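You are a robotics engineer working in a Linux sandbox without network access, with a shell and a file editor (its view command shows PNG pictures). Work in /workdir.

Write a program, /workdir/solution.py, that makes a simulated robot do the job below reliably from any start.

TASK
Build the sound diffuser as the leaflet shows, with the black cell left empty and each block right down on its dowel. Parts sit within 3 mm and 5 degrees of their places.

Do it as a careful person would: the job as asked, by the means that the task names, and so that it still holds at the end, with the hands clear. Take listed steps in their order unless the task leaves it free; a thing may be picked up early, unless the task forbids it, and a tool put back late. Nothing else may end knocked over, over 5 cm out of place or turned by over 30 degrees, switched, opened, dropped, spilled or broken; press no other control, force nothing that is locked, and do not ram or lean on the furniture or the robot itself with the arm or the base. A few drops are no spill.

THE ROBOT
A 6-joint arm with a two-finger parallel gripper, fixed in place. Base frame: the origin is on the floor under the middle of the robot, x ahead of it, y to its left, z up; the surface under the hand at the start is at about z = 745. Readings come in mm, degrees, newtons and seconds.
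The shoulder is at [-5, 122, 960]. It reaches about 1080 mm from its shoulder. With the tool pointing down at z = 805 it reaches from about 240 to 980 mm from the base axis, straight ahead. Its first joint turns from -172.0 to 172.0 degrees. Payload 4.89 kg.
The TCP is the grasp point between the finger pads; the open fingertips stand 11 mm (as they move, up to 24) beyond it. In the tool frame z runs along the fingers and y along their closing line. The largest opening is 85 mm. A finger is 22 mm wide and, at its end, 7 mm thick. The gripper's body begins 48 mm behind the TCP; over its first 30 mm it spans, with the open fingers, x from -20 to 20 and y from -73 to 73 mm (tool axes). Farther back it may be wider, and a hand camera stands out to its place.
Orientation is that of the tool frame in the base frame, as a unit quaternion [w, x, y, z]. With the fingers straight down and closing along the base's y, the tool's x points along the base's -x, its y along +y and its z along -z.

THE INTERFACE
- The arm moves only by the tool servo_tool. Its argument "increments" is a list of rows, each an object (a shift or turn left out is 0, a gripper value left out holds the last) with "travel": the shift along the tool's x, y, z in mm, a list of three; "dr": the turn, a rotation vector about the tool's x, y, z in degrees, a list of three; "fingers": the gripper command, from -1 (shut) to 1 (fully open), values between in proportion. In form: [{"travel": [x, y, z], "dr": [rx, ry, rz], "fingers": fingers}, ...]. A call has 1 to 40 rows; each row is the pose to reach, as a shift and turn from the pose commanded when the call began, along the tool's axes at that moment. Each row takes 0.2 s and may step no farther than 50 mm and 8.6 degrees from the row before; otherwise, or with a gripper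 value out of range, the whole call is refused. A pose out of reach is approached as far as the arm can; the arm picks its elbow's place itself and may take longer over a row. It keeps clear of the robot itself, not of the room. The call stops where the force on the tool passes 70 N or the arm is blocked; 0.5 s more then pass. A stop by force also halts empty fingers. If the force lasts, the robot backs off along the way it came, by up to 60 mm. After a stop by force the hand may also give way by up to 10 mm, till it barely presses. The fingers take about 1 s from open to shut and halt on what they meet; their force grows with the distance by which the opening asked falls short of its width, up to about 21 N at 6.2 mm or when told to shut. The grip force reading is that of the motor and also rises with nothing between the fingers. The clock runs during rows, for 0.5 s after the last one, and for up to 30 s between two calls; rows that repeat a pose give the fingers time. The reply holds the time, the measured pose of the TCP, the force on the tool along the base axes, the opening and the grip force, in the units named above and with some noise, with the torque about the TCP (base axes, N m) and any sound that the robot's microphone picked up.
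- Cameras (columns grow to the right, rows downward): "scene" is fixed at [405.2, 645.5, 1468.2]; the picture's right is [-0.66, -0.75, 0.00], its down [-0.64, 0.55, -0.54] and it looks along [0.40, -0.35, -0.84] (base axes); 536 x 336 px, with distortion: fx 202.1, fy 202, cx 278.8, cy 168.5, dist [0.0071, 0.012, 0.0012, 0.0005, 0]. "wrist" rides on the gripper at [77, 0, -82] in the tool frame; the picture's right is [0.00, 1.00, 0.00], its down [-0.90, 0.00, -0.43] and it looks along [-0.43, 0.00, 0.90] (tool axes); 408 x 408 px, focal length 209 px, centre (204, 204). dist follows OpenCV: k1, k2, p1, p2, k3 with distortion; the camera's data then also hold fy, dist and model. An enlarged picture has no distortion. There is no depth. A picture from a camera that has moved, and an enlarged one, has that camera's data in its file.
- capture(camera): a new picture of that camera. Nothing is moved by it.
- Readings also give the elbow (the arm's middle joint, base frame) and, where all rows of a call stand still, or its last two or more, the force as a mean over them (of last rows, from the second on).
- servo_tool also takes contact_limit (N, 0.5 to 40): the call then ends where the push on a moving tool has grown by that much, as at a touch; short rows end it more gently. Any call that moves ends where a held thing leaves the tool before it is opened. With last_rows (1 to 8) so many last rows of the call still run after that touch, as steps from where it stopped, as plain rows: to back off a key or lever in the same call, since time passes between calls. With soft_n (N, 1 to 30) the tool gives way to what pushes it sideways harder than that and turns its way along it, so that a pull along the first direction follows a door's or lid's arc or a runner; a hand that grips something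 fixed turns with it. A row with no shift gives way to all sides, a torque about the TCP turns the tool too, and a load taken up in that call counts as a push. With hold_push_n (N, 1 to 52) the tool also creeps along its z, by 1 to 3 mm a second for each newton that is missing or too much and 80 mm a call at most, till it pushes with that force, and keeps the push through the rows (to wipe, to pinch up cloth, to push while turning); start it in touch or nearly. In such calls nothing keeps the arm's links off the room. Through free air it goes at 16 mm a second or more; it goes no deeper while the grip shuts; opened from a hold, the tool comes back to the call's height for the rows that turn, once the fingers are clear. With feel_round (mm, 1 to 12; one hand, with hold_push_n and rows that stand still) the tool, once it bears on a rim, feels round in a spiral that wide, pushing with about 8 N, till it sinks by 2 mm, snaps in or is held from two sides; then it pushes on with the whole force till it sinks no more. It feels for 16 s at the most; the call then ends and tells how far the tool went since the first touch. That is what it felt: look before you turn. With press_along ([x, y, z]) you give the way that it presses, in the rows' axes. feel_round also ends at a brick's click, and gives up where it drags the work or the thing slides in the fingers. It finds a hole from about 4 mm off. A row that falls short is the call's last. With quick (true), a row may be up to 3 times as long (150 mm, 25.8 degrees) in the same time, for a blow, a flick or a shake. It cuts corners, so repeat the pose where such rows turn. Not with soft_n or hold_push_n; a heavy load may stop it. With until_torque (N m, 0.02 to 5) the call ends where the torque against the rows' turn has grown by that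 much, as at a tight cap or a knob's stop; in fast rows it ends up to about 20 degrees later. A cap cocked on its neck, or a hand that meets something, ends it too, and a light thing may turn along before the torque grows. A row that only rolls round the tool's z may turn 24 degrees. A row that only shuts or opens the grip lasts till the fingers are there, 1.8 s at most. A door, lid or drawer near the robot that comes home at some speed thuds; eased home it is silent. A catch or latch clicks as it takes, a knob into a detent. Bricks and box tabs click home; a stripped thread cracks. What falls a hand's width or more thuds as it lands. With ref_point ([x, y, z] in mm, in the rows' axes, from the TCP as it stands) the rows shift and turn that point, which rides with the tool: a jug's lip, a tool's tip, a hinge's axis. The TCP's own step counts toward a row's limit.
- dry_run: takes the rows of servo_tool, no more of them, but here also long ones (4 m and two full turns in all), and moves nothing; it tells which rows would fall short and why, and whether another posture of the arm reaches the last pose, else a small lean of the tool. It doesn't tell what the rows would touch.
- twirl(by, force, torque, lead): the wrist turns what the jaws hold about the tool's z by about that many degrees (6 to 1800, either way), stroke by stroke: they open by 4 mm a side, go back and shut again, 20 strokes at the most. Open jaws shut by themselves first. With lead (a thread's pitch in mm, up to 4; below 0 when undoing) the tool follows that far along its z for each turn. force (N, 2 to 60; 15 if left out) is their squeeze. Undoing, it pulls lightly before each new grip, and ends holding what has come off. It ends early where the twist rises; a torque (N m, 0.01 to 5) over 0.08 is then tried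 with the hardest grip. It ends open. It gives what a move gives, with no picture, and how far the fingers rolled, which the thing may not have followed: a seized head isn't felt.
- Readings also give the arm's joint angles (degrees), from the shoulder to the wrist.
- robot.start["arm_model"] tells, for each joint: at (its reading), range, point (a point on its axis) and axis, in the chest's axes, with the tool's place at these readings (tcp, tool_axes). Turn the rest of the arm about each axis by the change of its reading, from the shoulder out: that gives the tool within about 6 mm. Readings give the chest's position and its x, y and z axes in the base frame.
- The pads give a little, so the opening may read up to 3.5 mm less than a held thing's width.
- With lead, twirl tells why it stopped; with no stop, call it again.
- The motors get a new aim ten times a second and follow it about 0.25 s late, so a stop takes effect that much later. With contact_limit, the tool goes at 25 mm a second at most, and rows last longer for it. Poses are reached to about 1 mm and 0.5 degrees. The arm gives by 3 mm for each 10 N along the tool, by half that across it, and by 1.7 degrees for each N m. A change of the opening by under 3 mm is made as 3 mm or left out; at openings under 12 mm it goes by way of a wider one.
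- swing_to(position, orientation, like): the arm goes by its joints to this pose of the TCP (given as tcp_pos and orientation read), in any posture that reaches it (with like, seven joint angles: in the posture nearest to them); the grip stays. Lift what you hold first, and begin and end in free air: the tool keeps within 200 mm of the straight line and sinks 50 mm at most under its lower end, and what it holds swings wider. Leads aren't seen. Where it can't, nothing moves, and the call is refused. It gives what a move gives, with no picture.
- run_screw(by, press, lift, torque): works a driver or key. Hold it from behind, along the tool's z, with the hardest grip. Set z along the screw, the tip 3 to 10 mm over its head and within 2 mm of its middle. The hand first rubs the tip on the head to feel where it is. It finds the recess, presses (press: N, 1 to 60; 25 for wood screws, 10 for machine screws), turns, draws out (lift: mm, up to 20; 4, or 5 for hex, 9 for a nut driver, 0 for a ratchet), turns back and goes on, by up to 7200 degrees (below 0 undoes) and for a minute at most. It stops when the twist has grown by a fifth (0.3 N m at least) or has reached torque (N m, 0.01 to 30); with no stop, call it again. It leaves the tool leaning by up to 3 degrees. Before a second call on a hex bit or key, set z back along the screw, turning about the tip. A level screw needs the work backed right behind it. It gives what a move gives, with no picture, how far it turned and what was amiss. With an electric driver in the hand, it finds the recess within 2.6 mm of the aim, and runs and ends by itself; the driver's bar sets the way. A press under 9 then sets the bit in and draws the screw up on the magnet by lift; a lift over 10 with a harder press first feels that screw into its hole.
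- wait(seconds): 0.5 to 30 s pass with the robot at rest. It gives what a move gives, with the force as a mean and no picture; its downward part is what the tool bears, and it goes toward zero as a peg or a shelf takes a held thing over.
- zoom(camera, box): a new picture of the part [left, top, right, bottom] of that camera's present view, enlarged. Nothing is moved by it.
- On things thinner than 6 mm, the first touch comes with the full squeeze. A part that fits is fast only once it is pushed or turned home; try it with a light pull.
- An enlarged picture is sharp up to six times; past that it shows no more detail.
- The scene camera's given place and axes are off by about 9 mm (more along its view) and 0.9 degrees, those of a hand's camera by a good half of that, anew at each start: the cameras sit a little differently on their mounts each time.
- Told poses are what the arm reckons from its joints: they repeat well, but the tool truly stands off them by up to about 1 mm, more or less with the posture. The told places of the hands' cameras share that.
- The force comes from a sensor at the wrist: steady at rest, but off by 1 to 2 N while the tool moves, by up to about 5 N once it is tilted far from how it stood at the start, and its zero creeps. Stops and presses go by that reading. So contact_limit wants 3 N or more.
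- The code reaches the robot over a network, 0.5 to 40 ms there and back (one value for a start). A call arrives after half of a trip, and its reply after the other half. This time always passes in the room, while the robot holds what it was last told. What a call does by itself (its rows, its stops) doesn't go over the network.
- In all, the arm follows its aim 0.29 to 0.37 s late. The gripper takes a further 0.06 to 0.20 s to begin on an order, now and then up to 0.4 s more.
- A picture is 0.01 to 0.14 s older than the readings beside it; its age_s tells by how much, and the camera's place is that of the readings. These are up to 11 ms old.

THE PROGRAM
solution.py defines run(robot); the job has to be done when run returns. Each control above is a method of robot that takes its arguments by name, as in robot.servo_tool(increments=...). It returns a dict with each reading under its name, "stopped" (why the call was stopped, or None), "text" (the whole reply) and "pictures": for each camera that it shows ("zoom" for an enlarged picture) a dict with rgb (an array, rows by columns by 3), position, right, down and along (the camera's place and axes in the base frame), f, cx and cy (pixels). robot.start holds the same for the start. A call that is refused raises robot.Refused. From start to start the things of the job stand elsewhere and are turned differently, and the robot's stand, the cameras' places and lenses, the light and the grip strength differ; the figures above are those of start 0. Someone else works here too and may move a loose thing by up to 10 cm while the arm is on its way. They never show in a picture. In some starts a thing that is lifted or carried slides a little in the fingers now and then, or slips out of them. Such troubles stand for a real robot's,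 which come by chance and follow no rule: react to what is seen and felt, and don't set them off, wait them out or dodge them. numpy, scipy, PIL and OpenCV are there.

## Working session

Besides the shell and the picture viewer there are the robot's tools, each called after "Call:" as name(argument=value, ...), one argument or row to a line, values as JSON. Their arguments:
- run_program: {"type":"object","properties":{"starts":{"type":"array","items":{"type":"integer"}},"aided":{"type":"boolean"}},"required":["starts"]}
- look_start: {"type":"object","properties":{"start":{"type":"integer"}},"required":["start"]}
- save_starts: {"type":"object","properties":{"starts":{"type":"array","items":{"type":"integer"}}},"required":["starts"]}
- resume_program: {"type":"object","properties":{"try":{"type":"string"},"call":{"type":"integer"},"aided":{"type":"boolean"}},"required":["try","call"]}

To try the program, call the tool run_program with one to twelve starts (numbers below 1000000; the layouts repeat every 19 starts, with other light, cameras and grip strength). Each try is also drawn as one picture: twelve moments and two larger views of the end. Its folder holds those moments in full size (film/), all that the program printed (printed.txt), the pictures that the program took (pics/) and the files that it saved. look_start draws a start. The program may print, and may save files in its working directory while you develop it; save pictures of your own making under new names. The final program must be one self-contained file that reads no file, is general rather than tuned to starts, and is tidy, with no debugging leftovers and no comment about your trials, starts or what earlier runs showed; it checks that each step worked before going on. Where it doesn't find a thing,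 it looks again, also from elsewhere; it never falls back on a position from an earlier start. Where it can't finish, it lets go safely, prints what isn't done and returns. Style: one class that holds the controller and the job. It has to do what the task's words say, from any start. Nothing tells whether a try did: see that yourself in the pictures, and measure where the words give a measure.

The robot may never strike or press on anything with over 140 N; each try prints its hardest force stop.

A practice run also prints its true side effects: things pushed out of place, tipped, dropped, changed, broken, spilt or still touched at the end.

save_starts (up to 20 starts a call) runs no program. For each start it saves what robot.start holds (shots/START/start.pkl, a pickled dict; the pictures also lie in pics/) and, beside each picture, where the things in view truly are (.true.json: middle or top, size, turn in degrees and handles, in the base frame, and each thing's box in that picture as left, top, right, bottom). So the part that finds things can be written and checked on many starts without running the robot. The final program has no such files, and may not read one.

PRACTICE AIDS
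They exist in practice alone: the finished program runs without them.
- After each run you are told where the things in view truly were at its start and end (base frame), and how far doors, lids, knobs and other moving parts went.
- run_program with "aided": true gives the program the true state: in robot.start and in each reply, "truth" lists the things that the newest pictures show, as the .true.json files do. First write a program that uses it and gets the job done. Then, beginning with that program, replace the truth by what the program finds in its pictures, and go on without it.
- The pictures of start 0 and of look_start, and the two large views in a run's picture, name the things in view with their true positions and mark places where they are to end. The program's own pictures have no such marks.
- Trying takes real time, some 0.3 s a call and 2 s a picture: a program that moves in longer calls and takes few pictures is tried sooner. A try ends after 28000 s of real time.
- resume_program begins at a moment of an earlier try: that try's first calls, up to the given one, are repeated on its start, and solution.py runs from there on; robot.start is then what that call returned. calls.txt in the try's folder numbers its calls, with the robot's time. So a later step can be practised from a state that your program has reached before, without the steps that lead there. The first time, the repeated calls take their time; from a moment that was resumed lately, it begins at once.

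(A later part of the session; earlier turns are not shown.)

View /workdir/pics/m.png

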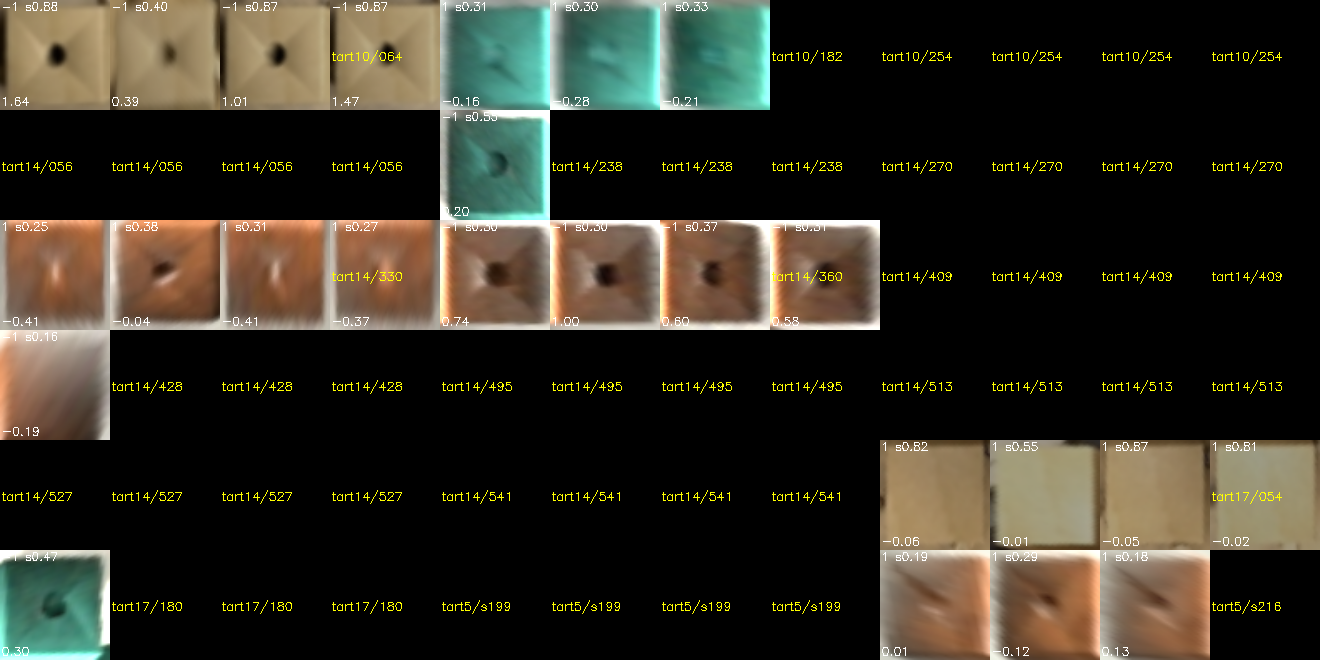

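```bash
cd /workdir; ls; ls dev runs; wc -l main.py; sed -n 1,420p main.py
```

```text
__pycache__
dev
main.py
pics
runs
shots
solution.py
start0
summ.py
summ2.py
dev:
base.py
col.npy
col.py
colstat.py
cv.py
det.py
det.txt
ed.py
ev.sh
geom.py
grid.py
grip.py
gv.py
hole.py
leaf.py
leaf2.py
leaf3.py
main_v1.py
main_v1b.py
mk.sh
mont.py
off.py
rv.py
t1.py
wrap.py

runs:
002_start1
003_start0
004_start1
004_start20
005_start1
006_start1
007_start3
008_start1
009_start0
009_start14
009_start16
009_start2
009_start3
009_start5
010_start10
010_start11
010_start12
010_start13
010_start15
010_start17
010_start18
010_start4
010_start6
010_start7
010_start8
010_start9
011_start10
011_start14
011_start17
011_start5
1690 main.py
"""Builds the sound diffuser: reads the leaflet's map and sets each block on its dowel.

Lengths are in mm and angles in degrees. A pose is a 4 x 4 matrix in the base frame. A set of
boxes is a pair: their poses, and their half sizes followed by a rounding radius.
"""
import functools
import itertools
from collections import Counter
from types import SimpleNamespace

import cv2
import numpy as np
from scipy.spatial.transform import Rotation

# The blocks, in the order of the leaflet's steps: cream, teal, brown and orange.
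NAMES = ('short', 'medium', 'long', 'longest')
LENGTHS = (30.0, 52.0, 74.0, 96.0)
WIDTH = 40.0
BLACK = -1

# The board; heights count from the table.
TABLE = 745.0
PITCH = 41.0
RIM_INNER, RIM_OUTER = 82.5, 94.5
PLATE_TOP, RIM_TOP, DOWEL_TOP = 15.0, 25.0, 29.0
CELLS = list(itertools.product(range(4), repeat=2))

# The leaflet: its frame is on the table, under the map's middle in the plane of the leaning card.
CARD_RIGHT, CARD_LEFT, CARD_HEIGHT, CARD_LEAN = 85.0, -365.0, 310.0, 30.0
MAP_HEIGHT, MAP_SIZE = 70.5, 103.3

# The fingers' openings: the most, to go round a block, and to let go of one.
OPEN, WIDE, RELEASE = 85.0, 60.0, 49.0
MOST_TILT = 63.0
MOST_BLUR = 4.5
CEILING = max(LENGTHS) + 20
HOVER = 22.0
ASIDES = ((0, 0), (1, 0), (-1, 0), (0, 1), (0, -1), (1, 1), (-1, -1), (1, -1), (-1, 1))
STAND, LIE = 'stand', 'lie'
UP = np.array([0.0, 0.0, 1.0])

# Points on the three faces and nine edges that a cube shows to an eye beyond its corner (1, 1, 1).
FACE_PROBES = np.array([np.roll((1, a, b), axis) for axis in range(3)
                        for a in (-0.65, 0, 0.65) for b in (-0.65, 0, 0.65)])
EDGE_PROBES = np.array([[np.roll((along, a, b), axis) for along in (-0.72, -0.24, 0.24, 0.72)]
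                        for axis in range(3) for a, b in ((1, 1), (1, -1), (-1, 1))])


def poses(positions, turns):
    result = np.tile(np.eye(4), (len(positions), 1, 1))
    result[:, :3, :3] = Rotation.from_rotvec(turns, degrees=True).as_matrix()
    result[:, :3, 3] = positions
    return result


def pose(position=(0, 0, 0), turn=(0, 0, 0)):
    result = np.eye(4)
    result[:3, :3] = cv2.Rodrigues(np.radians(np.array(turn, float)))[0]
    result[:3, 3] = position
    return result


YAWS = poses(np.zeros((9, 3)), np.arange(0, 90, 10)[:, None] * UP)
QUARTERS = poses(np.zeros((4, 3)), np.arange(0, 360, 90)[:, None] * UP)


def tool_pose(position, heading, lean=0.0):
    """The tool pointing down, its camera facing the heading, its tip leaning that way."""
    return pose(position, (0, 0, heading)) @ pose(turn=(0, 180 - lean, 0))


def shifted(frame, by):
    return pose(by) @ frame


def nudged(frame, by):
    """The frame shifted by by[:3] and turned about its own origin by by[3:], in base axes."""
    result = pose(turn=by[3:]) @ frame
    result[:3, 3] = frame[:3, 3] + by[:3]
    return result


def difference(goal, frame):
    """The nudge that takes the frame to the goal."""
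    turn = Rotation.from_matrix(goal[:3, :3] @ frame[:3, :3].T).as_rotvec(degrees=True)
    return np.r_[goal[:3, 3] - frame[:3, 3], turn]


def is_at(frame, seat):
    """Whether a block's pose is that of the seat, but for quarter turns."""
    error = min((difference(frame, turned) for turned in seat @ QUARTERS), key=np.linalg.norm)
    return np.linalg.norm(error[:3]) < 2.8 and np.linalg.norm(error[3:]) < 4


def transform(frame, points):
    return np.asarray(points, float) @ frame[:3, :3].T + frame[:3, 3]


def bearing(vector):
    return float(np.degrees(np.arctan2(vector[1], vector[0])))


def unit(vectors):
    return vectors / (np.linalg.norm(vectors, axis=-1, keepdims=True) + 1e-9)


def ramp(values, zero, one):
    return np.clip((values - zero) / (one - zero), 0, 1)


def boxes(frame, *spans):
    """Boxes that lie along the frame's axes, each as (x from, x to, y from, y to, z from, z to)."""
    spans = np.array(spans, float).reshape(-1, 3, 2)
    frames = np.tile(frame, (len(spans), 1, 1))
    frames[:, :3, 3] = transform(frame, spans.mean(2))
    return frames, np.c_[abs(spans[..., 1] - spans[..., 0]) / 2, np.zeros(len(spans))]


def rod(start, end, radius):
    along = unit(end - start)
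    side = unit(np.cross(along, np.eye(3)[abs(along).argmin()]))
    frame = np.eye(4)
    frame[:3] = np.c_[along, side, np.cross(along, side), (start + end) / 2]
    return frame[None], np.array([[np.linalg.norm(end - start) / 2, 0, 0, radius]])


def joined(sets):
    sets = [(np.zeros((0, 4, 4)), np.zeros((0, 4)))] + list(sets)
    return np.concatenate([s[0] for s in sets]), np.concatenate([s[1] for s in sets])


def lowest(solid):
    frames, sizes = solid
    return float((frames[:, 2, 3] - (abs(frames[:, 2, :3]) * sizes[:, :3]).sum(1)).min())


def gap(first, second, enough=25.0):
    """The least distance between two sets of boxes, by separating axes; below 0 they overlap."""
    (frames_a, sizes_a), (frames_b, sizes_b) = first, second
    apart = frames_b[None, :, :3, 3] - frames_a[:, None, :3, 3]
    bound_a = np.linalg.norm(sizes_a[:, :3], axis=1) + sizes_a[:, 3]
    bound_b = np.linalg.norm(sizes_b[:, :3], axis=1) + sizes_b[:, 3]
    i, j = np.nonzero(np.linalg.norm(apart, axis=2) - bound_a[:, None] - bound_b < enough)
    if not len(i):
        return enough
    a, b = frames_a[i, :3, :3], frames_b[j, :3, :3]
    rows_a, rows_b = a.transpose(0, 2, 1), b.transpose(0, 2, 1)
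    crossed = np.cross(rows_a[:, :, None], rows_b[:, None]).reshape(-1, 9, 3)
    crossed = np.where(np.linalg.norm(crossed, axis=2, keepdims=True) > 1e-3, unit(crossed),
                       rows_a[:, :1])
    axes = np.concatenate([rows_a, rows_b, crossed], axis=1)
    spaces = (abs(axes @ apart[i, j, :, None]) - abs(axes @ a) @ sizes_a[i, :3, None]
              - abs(axes @ b) @ sizes_b[j, :3, None])
    return float(min(enough, (spaces.max((1, 2)) - sizes_a[i, 3] - sizes_b[j, 3]).min()))


def hits(eye, ways, solid, margin=1.0):
    """How far along each way from the eye the first of the boxes lies, in lengths of that way."""
    frames, sizes = solid
    start = (eye - frames[:, :3, 3])[:, None] @ frames[:, :3, :3]
    ways = ways @ frames[:, :3, :3] + 1e-9
    half = sizes[:, None, :3] + margin
    low, high = (-half - start) / ways, (half - start) / ways
    enter, leave = np.minimum(low, high).max(2), np.maximum(low, high).min(2)
    return np.where((enter < leave) & (enter > 0), enter, np.inf).min(0, initial=np.inf)


def sample(image, pixels):
    grid = np.asarray(pixels, np.float32).reshape(-1, pixels.shape[-2], 2)
    values = cv2.remap(image, grid, None, cv2.INTER_LINEAR, borderMode=cv2.BORDER_REPLICATE)
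    return values.reshape(pixels.shape[:-1] + image.shape[2:])


def half_size(kind):
    return np.array([WIDTH, WIDTH, LENGTHS[kind]]) / 2


def block_box(kind, frame):
    return frame[None], np.r_[half_size(kind), 0][None]


def fingertip(opening):
    """How far the fingertips stand beyond the TCP; they swing on links as they shut."""
    return float(np.sqrt(57.5 ** 2 - (opening / 2 - 5.7) ** 2)) - 33.2


def finger_boxes(tool, opening):
    inner, tip = opening / 2, fingertip(opening)
    spans = [(-20, 20, -73, 73, -103, -48)]
    for side in (-1, 1):
        for wide, near, far, top, bottom in ((11.5, 0, 7.5, 39, 0), (8, 0, 15, 42, 6.5),
                                             (14, -2, 21, 48, 38), (16, -8, 36, 65, 44)):
            spans.append((-wide, wide, side * (inner + near), side * (inner + far),
                          tip - top, tip - bottom))
    return boxes(tool, *spans)


def hand_boxes(tool, opening):
    """The fingers, the gripper's neck, the housing on its back, the camera and its bracket."""
    return joined([finger_boxes(tool, opening),
                   boxes(tool, (-39, 39, -39, 39, -170, -103), (-57, -32, -19, 19, -131, -86),
                         (64, 107, -20, 20, -124, -76), (38, 70, -10, 10, -135, -108))])


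@functools.lru_cache(None)
def grips(kind):
    """The ways to hold a block across its width. With no lean the fingers point at its hole's end."""
    half, loads = half_size(kind), []
    pad = np.array([(x, 0, fingertip(WIDTH) - z) for x in np.arange(-10.5, 11) for z in np.arange(0.5, 34)])
    for lean in range(-170, 181, 10):
        sin, cos = np.sin(np.radians(lean)), np.cos(np.radians(lean))
        pinches = [(0, 0, np.sign(cos) * (half[2] - depth + 10 * abs(cos) + 11.5 * abs(sin)))
                   for depth in ((32, 26, 19.5, 16) if kind else (22, 17.5, 14))]
        if abs(sin) > 0.6:
            pinches += [(np.sign(sin) * (depth - half[0] - 10 * abs(sin) - 11.5 * abs(cos)), 0, along)
                        for depth in (28, 20, 14) for along in (0, 12 - half[2], half[2] - 12)]
        for pinch in pinches:
            tool = tool_pose(pinch, 0, lean) @ pose((0, 0, 10 - fingertip(WIDTH)))
            hold = (abs(transform(tool, pad)) < half).all(1).sum() / 22
            if hold >= 13.5 and gap(finger_boxes(tool, WIDTH + 1), block_box(kind, np.eye(4))) > 0:
                loads.append(SimpleNamespace(kind=kind, tool=tool, grip=np.linalg.inv(tool), lean=lean, hold=hold))
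    return loads


class DiffuserBuilder:
    """The controller and the job."""

    def __init__(self, robot):
        self.robot = robot
        self.note(robot.start)
        self.aim = self.tool.copy()
        self.measure_arm(robot.start)
        self.mount_error = np.eye(4)
        self.tint = None
        self.table = TABLE
        self.board = None
        self.black_cell = None
        self.leaflet = None
        self.card_left = CARD_LEFT
        self.pattern = None
        self.loose = []
        self.placed = {}
        self.held = None
        self.spots = []
        self.failures = []
        self.amiss = None
        self.dice = np.random.default_rng(0)

    # ---------------------------------------------------------------- the arm

    def note(self, reply):
        w, x, y, z = reply['orientation']
        self.tool = pose(reply['tcp_pos'], Rotation.from_quat([x, y, z, w]).as_rotvec(degrees=True))
        self.opening = float(reply['finger_gap'])

    def measure_arm(self, start):
        """Takes the links' lengths and the camera's mount from the start's readings."""
        model = start['arm_model']
        chest = np.array(start['chest position'])
        base, shoulder, _, elbow, first, second, third = np.array(model['point']) + chest
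        across = np.array(model['axis'][1])
        tool = pose(np.array(model['tcp']) + chest,
                    Rotation.from_matrix(np.array(model['tool_axes']).T).as_rotvec(degrees=True))
        self.arm = SimpleNamespace(
            base=base, aside=(shoulder - base) @ across, offset=(second - base) @ across,
            upper=np.linalg.norm(np.cross(elbow - shoulder, across)),
            fore=np.linalg.norm(np.cross(first - elbow, across)),
            wrist=(third - second) @ unit(np.cross(tool[:3, 2], across)),
            hand=(tool[:3, 3] - second) @ tool[:3, 2])
        self.mount = np.linalg.inv(self.tool) @ self.told_pose(start['pictures']['wrist'])

    def posture(self, tool, least_bend=18.0):
        """The arm's joints for a tool pose, or None where that is out of easy reach."""
        arm = self.arm
        centre = tool[:3, 3] - arm.hand * tool[:3, 2]
        out = centre - arm.base
        radius = np.hypot(out[0], out[1])
        if radius < 2 * abs(arm.offset) or -tool[2, 2] < np.cos(np.radians(MOST_TILT + 18 - least_bend)):
            return None
        swing = np.arctan2(out[1], out[0]) - np.arcsin(arm.offset / radius)
        ahead = np.array([np.cos(swing), np.sin(swing), 0])
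        across = np.array([-ahead[1], ahead[0], 0])
        link = unit(np.cross(tool[:3, 2], across))
        wrist = centre - arm.wrist * link - arm.offset * across
        far, high = (wrist - arm.base) @ ahead, wrist[2] - arm.base[2]
        cosine = (far ** 2 + high ** 2 - arm.upper ** 2 - arm.fore ** 2) / (2 * arm.upper * arm.fore)
        roll = bearing([-link @ tool[:3, 0], link @ tool[:3, 1]])
        if not -0.85 < cosine < np.cos(np.radians(least_bend)) or abs(roll) > 190 - least_bend:
            return None
        bend = np.arccos(cosine)
        lean = np.arctan2(far, high) - np.arctan2(arm.fore * np.sin(bend), arm.upper + arm.fore * cosine)
        elbow = arm.base + arm.upper * (np.sin(lean) * ahead + np.cos(lean) * UP)
        return SimpleNamespace(heading=np.degrees(swing) - roll, roll=roll, elbow=elbow, wrist=wrist,
                               centre=centre, link=link, across=across)

    def arm_boxes(self, tool, joints):
        knuckle = joints.wrist + self.arm.offset * joints.across
        aside = self.arm.aside * joints.across
        return joined([rod(self.arm.base + aside, joints.elbow + aside, 56),
                       rod(joints.elbow, joints.elbow + aside, 60), rod(joints.elbow, joints.wrist, 48),
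                       rod(joints.wrist - 25 * joints.across, knuckle, 44),
                       rod(knuckle - 25 * joints.link, joints.centre, 44),
                       rod(joints.centre - 25 * tool[:3, 2], tool[:3, 3] - 150 * tool[:3, 2], 42)])

    def within_reach(self, tool):
        """The pose, drawn toward the robot as far as is needed to reach it."""
        inward = unit((self.arm.base - tool[:3, 3]) * (1, 1, 0))
        for by in range(0, 400, 10):
            if self.posture(shifted(tool, inward * by)):
                return shifted(tool, inward * by)
        return None

    def servo(self, path, opening=None, touch=None):
        """Runs through the poses, a row each. Tells whether nothing stopped the arm."""
        path = list(path)
        while path:
            rows = []
            for frame in path[:40]:
                step = difference(np.linalg.inv(self.aim) @ frame, np.eye(4))
                if np.linalg.norm(step[3:]) > 160:
                    break
                rows.append({'travel': step[:3].tolist(), 'dr': step[3:].tolist()})
                if opening is not None:
                    rows[-1]['fingers'] = float(np.clip(2 * opening / OPEN - 1, -1, 1))
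            options = {} if touch is None else {'contact_limit': touch}
            reply = self.robot.servo_tool(increments=rows, **options)
            self.note(reply)
            self.track_aim([self.aim] + path[:len(rows)], bool(reply['stopped']))
            if reply['stopped']:
                return False
            path = path[len(rows):]
        return True

    def track_aim(self, path, stopped):
        """Keeps the pose that is commanded, from which the next call's rows count."""
        aim = path[-1]
        if stopped:
            between = [nudged(a, difference(b, a) * share) for a, b in zip(path, path[1:])
                       for share in np.linspace(0, 1, 9)]
            aim = min(between, key=lambda frame: np.linalg.norm(difference(self.tool, frame)))
        error = difference(self.tool, aim)
        near = np.linalg.norm(error[:3]) < 2.0 and np.linalg.norm(error[3:]) < 1.0
        self.aim = nudged(aim, error * (0.25 if near else 1.0))

    def leg(self, start, goal, step=32.0, gentle=True):
        """Poses along a straight line, turning the way that the wrist's range allows."""
        first, last = self.posture(start, 0), self.posture(goal, 0)
        spin = last.heading - first.heading if first and last else 0.0
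        rest = difference(nudged(goal, np.r_[0, 0, 0, 0, 0, -spin]), start)
        turn = np.hypot(abs(spin) + abs(rest[5]), np.linalg.norm(rest[3:5]))
        count = max(np.linalg.norm(rest[:3]) / step, turn / 7.5, 1e-3)
        if gentle:
            rows = np.arange(int(np.ceil(count + 1.2)))
            weights = np.minimum(1, 0.35 * (1 + np.minimum(rows, rows[::-1])))
            weights = np.r_[weights, [0.35] * int(np.ceil(max(0, count - weights.sum()) / 0.35))]
        else:
            weights = np.ones(int(np.ceil(count)))
        return [nudged(nudged(start, rest * share), np.r_[0, 0, 0, 0, 0, spin * share])
                for share in np.cumsum(weights) / weights.sum()]

    def line(self, goal, step=32.0, opening=None, touch=None):
        return self.servo(self.leg(self.aim, goal, step, touch is None), opening, touch)

    def set_fingers(self, opening):
        for _ in range(3):
            self.servo([self.aim], opening)
            if opening == 0 or abs(self.opening - opening) < 3.5:
                break

    # ---------------------------------------------------------------- keeping clear

    def rim_boxes(self):
        return joined(boxes(side, (RIM_INNER, RIM_OUTER, -RIM_OUTER, RIM_OUTER, 0, RIM_TOP))
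                      for side in self.board @ QUARTERS)

    def plate_box(self):
        return boxes(self.board, (-RIM_OUTER, RIM_OUTER, -RIM_OUTER, RIM_OUTER, 0, PLATE_TOP))

    def board_boxes(self):
        free = [cell for cell in CELLS if cell != self.black_cell and cell not in self.placed]
        dowels = [(x - 4, x + 4, y - 4, y + 4, PLATE_TOP, DOWEL_TOP)
                  for x, y in (np.reshape(free, (-1, 2)) - 1.5) * PITCH]
        return joined([self.plate_box(), self.rim_boxes(), boxes(self.board, *dowels)])

    def solid_boxes(self, but_cell=None):
        """The things that stay put, less the dowels, which a block may have inside it."""
        return joined([self.plate_box(), self.rim_boxes(), self.placed_boxes(but_cell), self.leaflet_boxes()])

    def placed_boxes(self, but=None):
        return joined(block_box(kind, self.seat(cell, kind))
                      for cell, kind in self.placed.items() if cell != but)

    def loose_boxes(self, but=()):
        return joined(block_box(block.kind, block.pose) for block in self.loose
                      if not any(block is other for other in but))

    def card(self):
        return self.leaflet @ pose(turn=(90 - CARD_LEAN, 0, 0))

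    def leaflet_boxes(self, margin=0.0):
        if self.leaflet is None:
            return joined([])
        sides = (self.card_left - margin, CARD_RIGHT + margin)
        return joined([boxes(self.leaflet, (*sides, 0, 170, 0, 8)),
                       boxes(self.card(), (*sides, 0, CARD_HEIGHT + 2 * margin, -12, margin)),
                       boxes(self.leaflet, (sides[0] + 100, sides[1] - 100, 120, 170, 0, 200))])

    def obstacles(self, but=()):
        if self.board is None:
            return joined([])
        return joined([self.board_boxes(), self.placed_boxes(), self.loose_boxes(but),
                       self.leaflet_boxes(3.0)])

    def seat(self, cell, kind):
        """The pose of a block that is right down in the cell."""
        x, y = (np.array(cell) - 1.5) * PITCH
        return self.board @ pose((x, y, PLATE_TOP + LENGTHS[kind] / 2))

    def moving_boxes(self, tool, opening, load):
        parts = [hand_boxes(tool, opening)]
```

```bash
cd /workdir; sed -n 420,860p main.py
```

```text
        parts = [hand_boxes(tool, opening)]
        if load is not None:
            parts.append(block_box(load.kind, tool @ load.grip))
        return joined(parts)

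    def clearance(self, path, opening, obstacles, load=None, least_bend=18.0):
        """The room that the arm, the hand and its load have along the poses."""
        parts, room, last = [], np.inf, None
        for tool in path:
            joints = self.posture(tool, least_bend)
            if joints is None or (last and abs(joints.roll - last.roll) > 90):
                return -np.inf
            last = joints
            parts += [self.arm_boxes(tool, joints), self.moving_boxes(tool, opening, load)]
            room = min(room, lowest(hand_boxes(tool, opening)) - self.table)
        return min(room, gap(joined(parts), obstacles))

    def route(self, goal, opening):
        """A way to the goal: up, across above everything that is loose, and down."""
        obstacles = self.obstacles()
        ends = (self.aim, goal)
        rooms = [self.clearance([end], opening, obstacles, self.held, 5.0) for end in ends]
        if rooms[1] < 0.5:
            return None
        step = 32.0 if self.held is None else 26.0
        if np.linalg.norm(difference(goal, self.aim) * (1, 1, 0, 1, 1, 1)) < 25:
            direct = self.leg(self.aim, goal, step)
            if self.clearance(direct, opening, obstacles, self.held, 10.0) >= min(*rooms, 4) - 0.5:
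                return direct
        ceiling = self.table + (CEILING if self.leaflet is not None else 330)
        floors = [end[2, 3] + max(0, ceiling - lowest(self.moving_boxes(end, opening, self.held)))
                  for end in ends]
        for wanted in (20.0, 6.0):
            for extra in (0, 20, 50, 100, 160, 230, 300):
                tops = [self.within_reach(shifted(end, UP * (max(floor, min(floors) + extra) - end[2, 3])))
                        for end, floor in zip(ends, floors)]
                if tops[0] is None or tops[1] is None:
                    continue
                for detour in self.detours(*tops):
                    corners = [self.aim, tops[0], *detour, tops[1], goal]
                    legs = [self.leg(a, b, step) if np.linalg.norm(difference(b, a)) > 0.5 else []
                            for a, b in zip(corners, corners[1:])]
                    needs = ([min(rooms[0], 4) - 0.5] + [min(wanted, *rooms) - 0.5] * (len(legs) - 2)
                             + [min(rooms[1], 4) - 0.5])
                    if all(not leg or self.clearance(leg, opening, obstacles, self.held, 10.0) >= need
                           for leg, need in zip(legs, needs)):
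                        return sum(legs, []) or [goal]
        return None

    def detours(self, start, goal):
        """Ways across: straight, round the robot, or bowed out from the leaflet."""
        yield []
        middle = self.leg(start, goal, 10.0, False)
        middle = middle[len(middle) // 2]
        ways = [unit((middle[:3, 3] - self.arm.base) * (1, 1, 0))]
        if self.leaflet is not None:
            ways.append(-self.leaflet[:3, 1])
        for way in ways:
            corner = self.within_reach(shifted(middle, 110 * way))
            if corner is not None:
                yield [corner]

    def travel(self, goal, opening=None):
        """Goes to the goal, changing to the opening on the way. Tells whether it got there."""
        path = self.route(goal, max(opening or 0, self.opening))
        if path is None or not self.servo(path + [goal] * 2, opening):
            return False
        return np.linalg.norm(difference(goal, self.tool)) < 4

    # ---------------------------------------------------------------- pictures

    @staticmethod
    def told_pose(picture):
        axes = np.array([picture['right'], picture['down'], picture['along']]).T
        return pose(picture['position'], Rotation.from_matrix(axes).as_rotvec(degrees=True))

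    def develop(self, picture, on_hand=True):
        """A view: the picture with its camera, and how much each pixel is of each block's colour."""
        rgb = np.asarray(picture['rgb'], np.float32)
        lens = np.array([[picture['f'], 0, picture['cx'] - 0.5],
                         [0, picture.get('fy', picture['f']), picture['cy'] - 0.5], [0, 0, 1]])
        if picture.get('dist') is not None:
            rgb = cv2.undistort(rgb, lens, np.array(picture['dist'], float))
        smooth = cv2.GaussianBlur(rgb, (0, 0), 0.9)
        logs = np.log(smooth + 4)
        tint = self.tint if on_hand and self.tint is not None else self.grey_of(smooth[::3, ::3])
        logs = logs - tint.astype(np.float32)
        red, yellow, light = logs[..., 0] - logs[..., 1], logs[..., 1] - logs[..., 2], logs.mean(2)
        chroma = np.hypot(red, yellow)
        neutral = ramp(chroma, 0.13, 0.07)
        bright = light[(neutral > 0.5) & (light > np.log(70))]
        level = np.median(bright) if len(bright) > 500 else np.log(130)
        tinted = (1 - neutral) * ramp(smooth.max(2), 14, 24)
        teal = tinted * ramp(-red, 0.12, 0.22) * ramp(abs(yellow - 0.2), 0.45, 0.3)
        warm = tinted * ramp(red, -0.2, -0.1) * ramp(yellow, 0.0, 0.05)
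        vivid = ramp(yellow + 0.6 * red + 0.35 * np.maximum(light - 4.4, 0), 0.77, 0.87)
        vivid = cv2.dilate(vivid * warm, np.ones((3, 3)))
        reddish = ramp(red - 0.67 * yellow, 0.01, 0.05)
        cream = np.maximum(warm * (1 - vivid) * (1 - reddish) * ramp(light, 3.2, 3.5),
                           ramp(smooth[..., 1], 238, 248))
        told = self.told_pose(picture)
        tool = self.tool
        return SimpleNamespace(
            told=told, on_hand=on_hand, lens=lens, tool=tool, rgb=cv2.GaussianBlur(rgb, (0, 0), 0.6),
            fingers=finger_boxes(tool, self.opening) if on_hand else joined([]),
            red=red, yellow=yellow, light=light, neutral=neutral, lines={},
            dark=ramp(light - level, -0.35, -0.65) * ramp(chroma, 0.45, 0.3),
            colours=[cream, teal, warm * (1 - vivid) * reddish, warm * vivid], akin=[warm, teal, warm, warm])

    @staticmethod
    def grey_of(pixels):
        """The colour cast, as the tint of the commonest near-grey among the pixels."""
        pixels = pixels.reshape(-1, 3)
        logs = np.log(pixels[(pixels.min(1) > 50) & (pixels.max(1) < 235)] + 4)
        tints = logs - logs.mean(1, keepdims=True)
        tint = np.zeros(3)
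        for radius in (0.25, 0.15, 0.08, 0.05):
            near = tints[np.linalg.norm(tints - tint, axis=1) < radius]
            if len(near):
                tint = np.median(near, axis=0)
        return tint

    def look(self, at=None, radius=None):
        """A picture from the hand, enlarged round a point if one is given."""
        if at is None:
            return self.develop(self.robot.capture(camera='wrist')['pictures']['wrist'])
        plain = self.robot.start['pictures']['wrist']
        size = plain['rgb'].shape[0]
        x, y, depth = transform(np.linalg.inv(self.tool @ self.mount @ self.mount_error), at)
        half = float(np.clip(plain['f'] * radius / depth, size / 12, size / 2 - 1))
        u, v = np.clip(np.array([x, y]) * plain['f'] / depth + size / 2, half, size - half).tolist()
        reply = self.robot.zoom(camera='wrist', box=[u - half, v - half, u + half, v + half])
        return self.develop(reply['pictures']['zoom'])

    def camera(self, view):
        return view.told @ self.mount_error if view.on_hand else view.told

    def project(self, view, points):
        """The points' pixels and depths."""
        camera = self.camera(view)
        seen = (points - camera[:3, 3]) @ camera[:3, :3] @ view.lens.T
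        depth = np.maximum(seen[..., 2], 1.0)
        return seen[..., :2] / depth[..., None], depth

    def visible(self, view, points, screens):
        pixels, depth = self.project(view, points)
        inside = (depth > 20) & (pixels > 3).all(1) & (pixels < np.array(view.red.shape[::-1]) - 4).all(1)
        eye = self.camera(view)[:3, 3]
        return inside & (hits(eye, points - eye, joined([view.fingers, screens])) > 1)

    def flatten(self, view, image, height, corner, step, count):
        """The image as it falls on a level plane, on a square grid that begins at the corner."""
        camera = self.camera(view)
        plane = np.c_[(step, 0, 0), (0, step, 0), np.r_[corner, height] - camera[:3, 3]]
        mapping = view.lens @ camera[:3, :3].T @ plane
        flat = cv2.warpPerspective(image, mapping, (count, count),
                                   flags=cv2.INTER_LINEAR | cv2.WARP_INVERSE_MAP)
        index = np.arange(count)
        return flat * (mapping[2, 0] * index + mapping[2, 1] * index[:, None] + mapping[2, 2] > 20)

    def trace(self, view, image, edges, reach):
        """Finds each edge point in the picture, across its edge and within reach of where it should be.

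        A plain image has to fall off toward the edge's outside; in colour any step will do.
        """
        points, along, outward = edges
        pixels, depth = self.project(view, points)
        normals = unit(self.project(view, points + along)[0] - pixels)[:, ::-1] * (1, -1)
        normals *= np.sign(((self.project(view, points + outward)[0] - pixels) * normals).sum(1))[:, None]
        span = max(2.0, reach * view.lens[0, 0] / np.median(depth))
        offsets = np.arange(-np.ceil(2 * span) - 2, np.ceil(2 * span) + 3) / 2
        profile = sample(image, pixels[:, None] + normals[:, None] * offsets[:, None])
        slope = (profile[:, :-4] + profile[:, 1:-3] - profile[:, 3:-1] - profile[:, 4:]) / 3
        offsets = offsets[2:-2]
        slope, least = (np.linalg.norm(slope, axis=2), 3.0) if image.ndim == 3 else (slope, 0.05)
        peaks = (slope[:, 1:-1] >= slope[:, :-2]) & (slope[:, 1:-1] > slope[:, 2:])
        best = (slope[:, 1:-1] * peaks * np.exp(-0.5 * (offsets[1:-1] / span) ** 2)).argmax(1)
        rows = np.arange(len(best))
        before, peak, after = (slope[rows, best + k] for k in range(3))
        found = peaks[rows, best] & (peak > least)
        offset = offsets[best + 1] + 0.25 * (after - before) / np.maximum(2 * peak - before - after, 1e-6)
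        return np.where(found, offset, 0.0), normals, found

    def fit(self, views, frame, outline, spread, stages, calibrate=False):
        """Moves a thing's pose until its edges lie on those in the views.

        outline(view, frame) gives the edges in sight. spread is how far the pose may be off, along and
        about its own axes. A stage is a reach and the function that picks the view's image for it.
        Returns the pose and the share of the edge points that agree with it.
        """
        firm = 1 / np.r_[spread, (8, 8, 8, 1.5, 1.5, 1.5) if calibrate else [1e-6] * 6] ** 2
        total, share = np.zeros(12), 0.0
        for reach, image_of in stages:
            rows, misses, count = [], [], 0
            for view in views:
                edges = outline(view, frame)
                if len(edges[0]) < 4:
                    continue
                offsets, normals, found = self.trace(view, image_of(view), edges, reach)
                camera, points = self.camera(view), edges[0]
                seen = (points - camera[:3, 3]) @ camera[:3, :3]
                pull = np.c_[normals, -(normals * seen[:, :2]).sum(1) / seen[:, 2]]
                pull *= view.lens[0, 0] / seen[:, 2:]
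                own = pull @ camera[:3, :3].T @ frame[:3, :3]
                lever = (points - frame[:3, 3]) @ frame[:3, :3]
                rows.append(np.c_[own, np.radians(np.cross(lever, own)),
                                  -pull, -np.radians(np.cross(seen, pull))][found])
                misses.append(offsets[found])
                count += len(found)
            if not count:
                return frame, 0.0
            rows, misses = np.concatenate(rows), np.concatenate(misses)
            step, left = np.zeros(12), misses
            for _ in range(5):
                scale = max(0.5, 1.5 * np.median(abs(left))) if len(left) else 1.0
                weights = 1 / (1 + (left / scale) ** 2)
                step = np.linalg.solve((rows.T * weights) @ rows + np.diag(firm),
                                       (rows.T * weights) @ misses - firm * total)
                left = misses - rows @ step
            total += step
            frame = frame @ pose(step[:3], step[3:6])
            if calibrate:
                self.mount_error = self.mount_error @ pose(step[6:9], step[9:])
            share = (abs(left) < 1.0).sum() / count
        return frame, share

    def in_sight(self, view, frame, edges, screens):
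        """Those of a thing's edge points that the view shows, in the base frame."""
        points, along, outward = (np.concatenate(part) for part in zip(*edges))
        points = transform(frame, points)
        keep = self.visible(view, points, screens)
        return points[keep], along[keep] @ frame[:3, :3].T, outward[keep] @ frame[:3, :3].T

    @staticmethod
    def edge(middle, along, outward, length, count):
        points = middle + np.linspace(-length / 2, length / 2, count)[:, None] * along
        return points, np.tile(along, (count, 1)), np.tile(outward, (count, 1))

    def vantage(self, target, height, turn=0.0, lean=0.0):
        """A tool pose, so high over the table, that has the target in the clear part of the picture."""
        tool = tool_pose((0, 0, self.table + height), bearing(target - self.arm.base) + turn, lean)
        camera = tool @ self.mount
        ray = camera[:3, :3] @ (0, -0.17, 1)
        hit = camera[:3, 3] + ray * (target[2] - camera[2, 3]) / ray[2]
        return self.within_reach(shifted(tool, target - hit))

    def visit(self, target, height, turn=0.0, lean=0.0):
        goal = self.vantage(target, height, turn, lean)
        return goal is not None and self.travel(goal, WIDE)

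    def views_of(self, target, radius, rounds):
        """Enlarged views of the target from those of the turns, leans and heights that can be reached."""
        now = self.posture(self.aim, 0)
        return [self.look(target, radius) for turn, lean, height in rounds[::-1 if now and now.roll < 0 else 1]
                if any(self.visit(target, height, turn, lean * share) for share in (1, 0))]

    # ---------------------------------------------------------------- the board

    def spot_board(self, view, filling):
        """The likeliest pose of the board, a square of that filling in a dark rim, and how well it matches."""
        step, corner, count = 5.0, np.array([-1250.0, -1250.0]), 500
        filled, dark = (self.flatten(view, image, self.table + 20, corner, step, count).astype(np.float32)
                        for image in (filling, view.dark))
        x, y = np.meshgrid(*[np.arange(-32, 33) * step] * 2)
        best = (0.0, None)
        for yaw in range(0, 90, 5):
            cos, sin = np.cos(np.radians(yaw)), np.sin(np.radians(yaw))
            ring = np.maximum(abs(x * cos + y * sin), abs(y * cos - x * sin))
            inner, rim, outer = (np.float32(mask / mask.sum()) for mask in (
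                ring < RIM_INNER - 8, (ring > RIM_INNER) & (ring < RIM_OUTER),
                (ring > RIM_OUTER + 10) & (ring < RIM_OUTER + 25)))
            score = (np.maximum(cv2.filter2D(filled, -1, inner - outer), 0)
                     * np.maximum(cv2.filter2D(dark, -1, rim - outer), 0))
            row, column = np.unravel_index(score.argmax(), score.shape)
            if score[row, column] > best[0]:
                middle = np.r_[corner + step * np.array([column, row]), self.table]
                best = (float(score[row, column]), pose(middle, (0, 0, yaw)))
        return best

    def board_outline(self, view, frame):
        """The edges between the board's black parts and what is lighter beside them."""
        eye = transform(np.linalg.inv(frame), self.camera(view)[:3, 3])
        edges = []
        for out in np.array([(1.0, 0, 0), (0, 1, 0), (-1, 0, 0), (0, -1, 0)]):
            along = np.cross(UP, out)
            inner = PLATE_TOP if eye @ out < RIM_INNER else RIM_TOP
            outer = RIM_TOP if eye @ out < RIM_OUTER else PLATE_TOP
            edges.append(self.edge(out * RIM_INNER + UP * inner, along, out, 150, 30))
            edges.append(self.edge(out * RIM_OUTER + UP * outer, along, -out, 175, 30))
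        if self.black_cell is not None:
            middle = np.r_[(np.array(self.black_cell) - 1.5) * PITCH, PLATE_TOP]
            edges = [[part[abs(edge[0] - middle)[:, :2].max(1) > 24] for part in edge] for edge in edges]
            for out in np.array([(1.0, 0, 0), (0, 1, 0), (-1, 0, 0), (0, -1, 0)]):
                if middle @ out < PITCH:
                    edges.append(self.edge(middle + out * WIDTH / 2, np.cross(UP, out), -out, 30, 8))
        screens = [self.placed_boxes(), self.loose_boxes(), self.leaflet_boxes()]
        if self.held:
            screens.append(block_box(self.held.kind, view.tool @ self.held.grip))
        return self.in_sight(view, frame, edges, joined(screens))

    def fit_board(self, views, frame, spread, reaches, calibrate=False):
        stages = [(reach, lambda view: view.rgb.mean(2) / 60) for reach in reaches]
        return self.fit(views, frame, self.board_outline, spread, stages, calibrate)

    def find_board(self):
        """Finds the board in the first pictures, or by looking round, and looks at it from above."""
        pictures = self.robot.start['pictures']
        views = [self.develop(pictures[name], name == 'wrist') for name in ('scene', 'wrist')]
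        guesses = sorted((self.spot_board(view, view.colours[0]) for view in views), key=lambda guess: -guess[0])
        targets = [frame[:3, 3] for score, frame in guesses if score > 0.08]
        here = bearing(self.tool[:3, 3] - self.arm.base)
        for turn in sorted(range(-70, 90, 35), key=lambda turn: abs(turn - here)):
            targets.append(transform(pose(turn=(0, 0, turn)), (720, 0, self.table)))
        for target in targets:
            for _ in range(2):
                if not self.visit(target, 370):
                    break
                view = self.look()
                self.mount = np.linalg.inv(self.tool) @ view.told
                score, frame = self.spot_board(view, view.colours[0])
                if score < 0.08:
                    break
                frame, share = self.fit_board([view], frame, (9, 9, 15, 1e-3, 1e-3, 5), (12, 8, 5, 3))
                target = frame[:3, 3]
                if score > 0.3 and share > 0.6 and self.find_black_cell(view, frame):
                    self.board = shifted(frame, UP * (self.table - frame[2, 3]))
                    around = np.array([(x, y, 0) for x in range(-200, 201, 8) for y in range(-200, 201, 8)])
                    around = transform(frame, around)
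                    around = around[self.visible(view, around, self.board_boxes())]
                    self.tint = self.grey_of(sample(view.rgb, self.project(view, around)[0]))
                    return True
        return False

    def find_black_cell(self, view, frame):
        patch = np.array([(x, y, PLATE_TOP) for x in (-10, 10) for y in (-10, 10)])
        points = transform(frame, [patch + np.r_[(np.array(cell) - 1.5) * PITCH, 0] for cell in CELLS])
        if not self.visible(view, points.reshape(-1, 3), joined([])).all():
            return False
        light = sample(view.light, self.project(view, points)[0]).mean(1)
        darkest, second = np.argsort(light)[:2]
        if light[second] - light[darkest] < 0.5:
            return False
        self.black_cell = CELLS[darkest]
        return True

    def calibrate(self):
        """Finds how the camera truly sits on the hand, and the board's place, from views all round."""
        middle = self.board[:3, 3] + UP * PLATE_TOP
        rounds = [(-135, 0, 215), (-90, -18, 240), (-45, 18, 200), (0, -22, 210), (0, 22, 180),
                  (45, 0, 300), (90, 15, 200), (135, -12, 215)]
        views = []
        for extra in (0, 70):
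            views += self.views_of(middle, 150, [(turn, lean, height + extra) for turn, lean, height in rounds])
            if len(views) < 4:
                continue
            frame, share = self.fit_board(views, self.board, (15, 15, 15, 1e-3, 1e-3, 5),
                                          (14, 10, 7, 4, 2, 1.5, 1), calibrate=True)
            if share > 0.7:
                self.board, self.table = frame, frame[2, 3]
                return True
            self.mount_error = np.eye(4)
        return False

    def check_board(self, views, spread):
        """Measures the board anew, if it is about where it was. Tells whether it is."""
        frame, share = self.fit_board(views, self.board, (spread, spread, 0.05, 1e-3, 1e-3, 0.6 * spread),
                                      (3 + 2 * spread, 2 + spread, 2, 1))
        if share > 0.5:
            self.board = frame
        return share > 0.5

    def regain_board(self):
        """Finds the board again after it has been pushed aside."""
        before = self.board
        for turn in (0, 90, -90):
            if not self.visit(before[:3, 3], 370, turn):
                continue
            view = self.look()
            score, frame = self.spot_board(view, 1 - view.neutral)
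            if score > 0.03 and np.linalg.norm((frame - before)[:3, 3]) < 160:
                self.board = min(frame @ QUARTERS, key=lambda turned: np.linalg.norm(difference(turned, before)))
                if self.check_board([view], 6.0):
                    return True
                self.board = before
        return False

    # ---------------------------------------------------------------- the leaflet

    def spot_map(self, view):
        """Finds the leaflet's map, a dark-framed grid of colours. Returns its corners and its cells."""
        best = None
        blue = view.rgb[..., 2]
        for level in (60, 80, 100, 125, 150, 180):
            for contour in cv2.findContours(np.uint8(blue < level), cv2.RETR_LIST, cv2.CHAIN_APPROX_NONE)[0]:
                area = cv2.contourArea(contour)
                if area < 300:
                    continue
                hull = cv2.convexHull(contour)
                corners = cv2.approxPolyDP(hull, 0.04 * cv2.arcLength(hull, True), True)
                if len(corners) != 4 or not 0.85 < area / cv2.contourArea(corners) < 1.25:
                    continue
                corners = self.sharpen(contour[:, 0].astype(np.float32), corners[:, 0].astype(float))
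                reading = None if corners is None else self.read_map(view, corners)
                if reading and (best is None or reading.doubt < best.doubt):
                    best = reading
        return best

    @staticmethod
    def sharpen(contour, corners):
        """A contour's four corners, clockwise, as the crossings of its straight sides."""
        if cv2.contourArea(corners.astype(np.float32), oriented=True) < 0:
            corners = corners[::-1]
        lines = []
        for start, end in zip(corners, np.roll(corners, -1, 0)):
            length = np.linalg.norm(end - start)
            along = unit(end - start)
            across = np.array([along[1], -along[0]])
            near = (abs((contour - (start + end) / 2) @ along) < 0.4 * length) & (
                abs((contour - start) @ across) < 2 + 0.06 * length)
            if near.sum() < 4:
                return None
            dx, dy, x, y = cv2.fitLine(contour[near], cv2.DIST_HUBER, 0, 0.01, 0.01).ravel()
            x, y = np.array([x, y]) + 0.5 * across
            lines.append((dy, -dx, dx * y - dy * x))
        crossings = np.cross(np.roll(lines, 1, 0), lines)
        return crossings[:, :2] / crossings[:, 2:] if abs(crossings[:, 2]).min() > 0.1 else None

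    def read_map(self, view, corners):
        rim = 4 * RIM_OUTER / (2 * PITCH) / 2
        square = np.float32([(-rim, -rim), (rim, -rim), (rim, rim), (-rim, rim)])
        mapping = cv2.getPerspectiveTransform(square, np.float32(corners))
        patch = np.array(list(itertools.product((-0.2, 0, 0.2), repeat=2)))
        spots = np.array([patch + (column - 1.5, row - 1.5) for row, column in CELLS])
        pixels = cv2.perspectiveTransform(spots, mapping)
        shades = np.stack([sample(image, pixels) for image in (view.red, view.yellow, view.light)], 2)
        red, yellow, light = np.median(shades, axis=1).T
        kinds = np.where(yellow > 0.6, 3, 2)
        kinds[red < 0.1 + 0.45 * yellow] = 0
        kinds[red < -0.15] = 1
        black = (np.hypot(red, yellow) < 0.16) & (light < np.median(light) - 0.2)
        kinds[black] = BLACK
```

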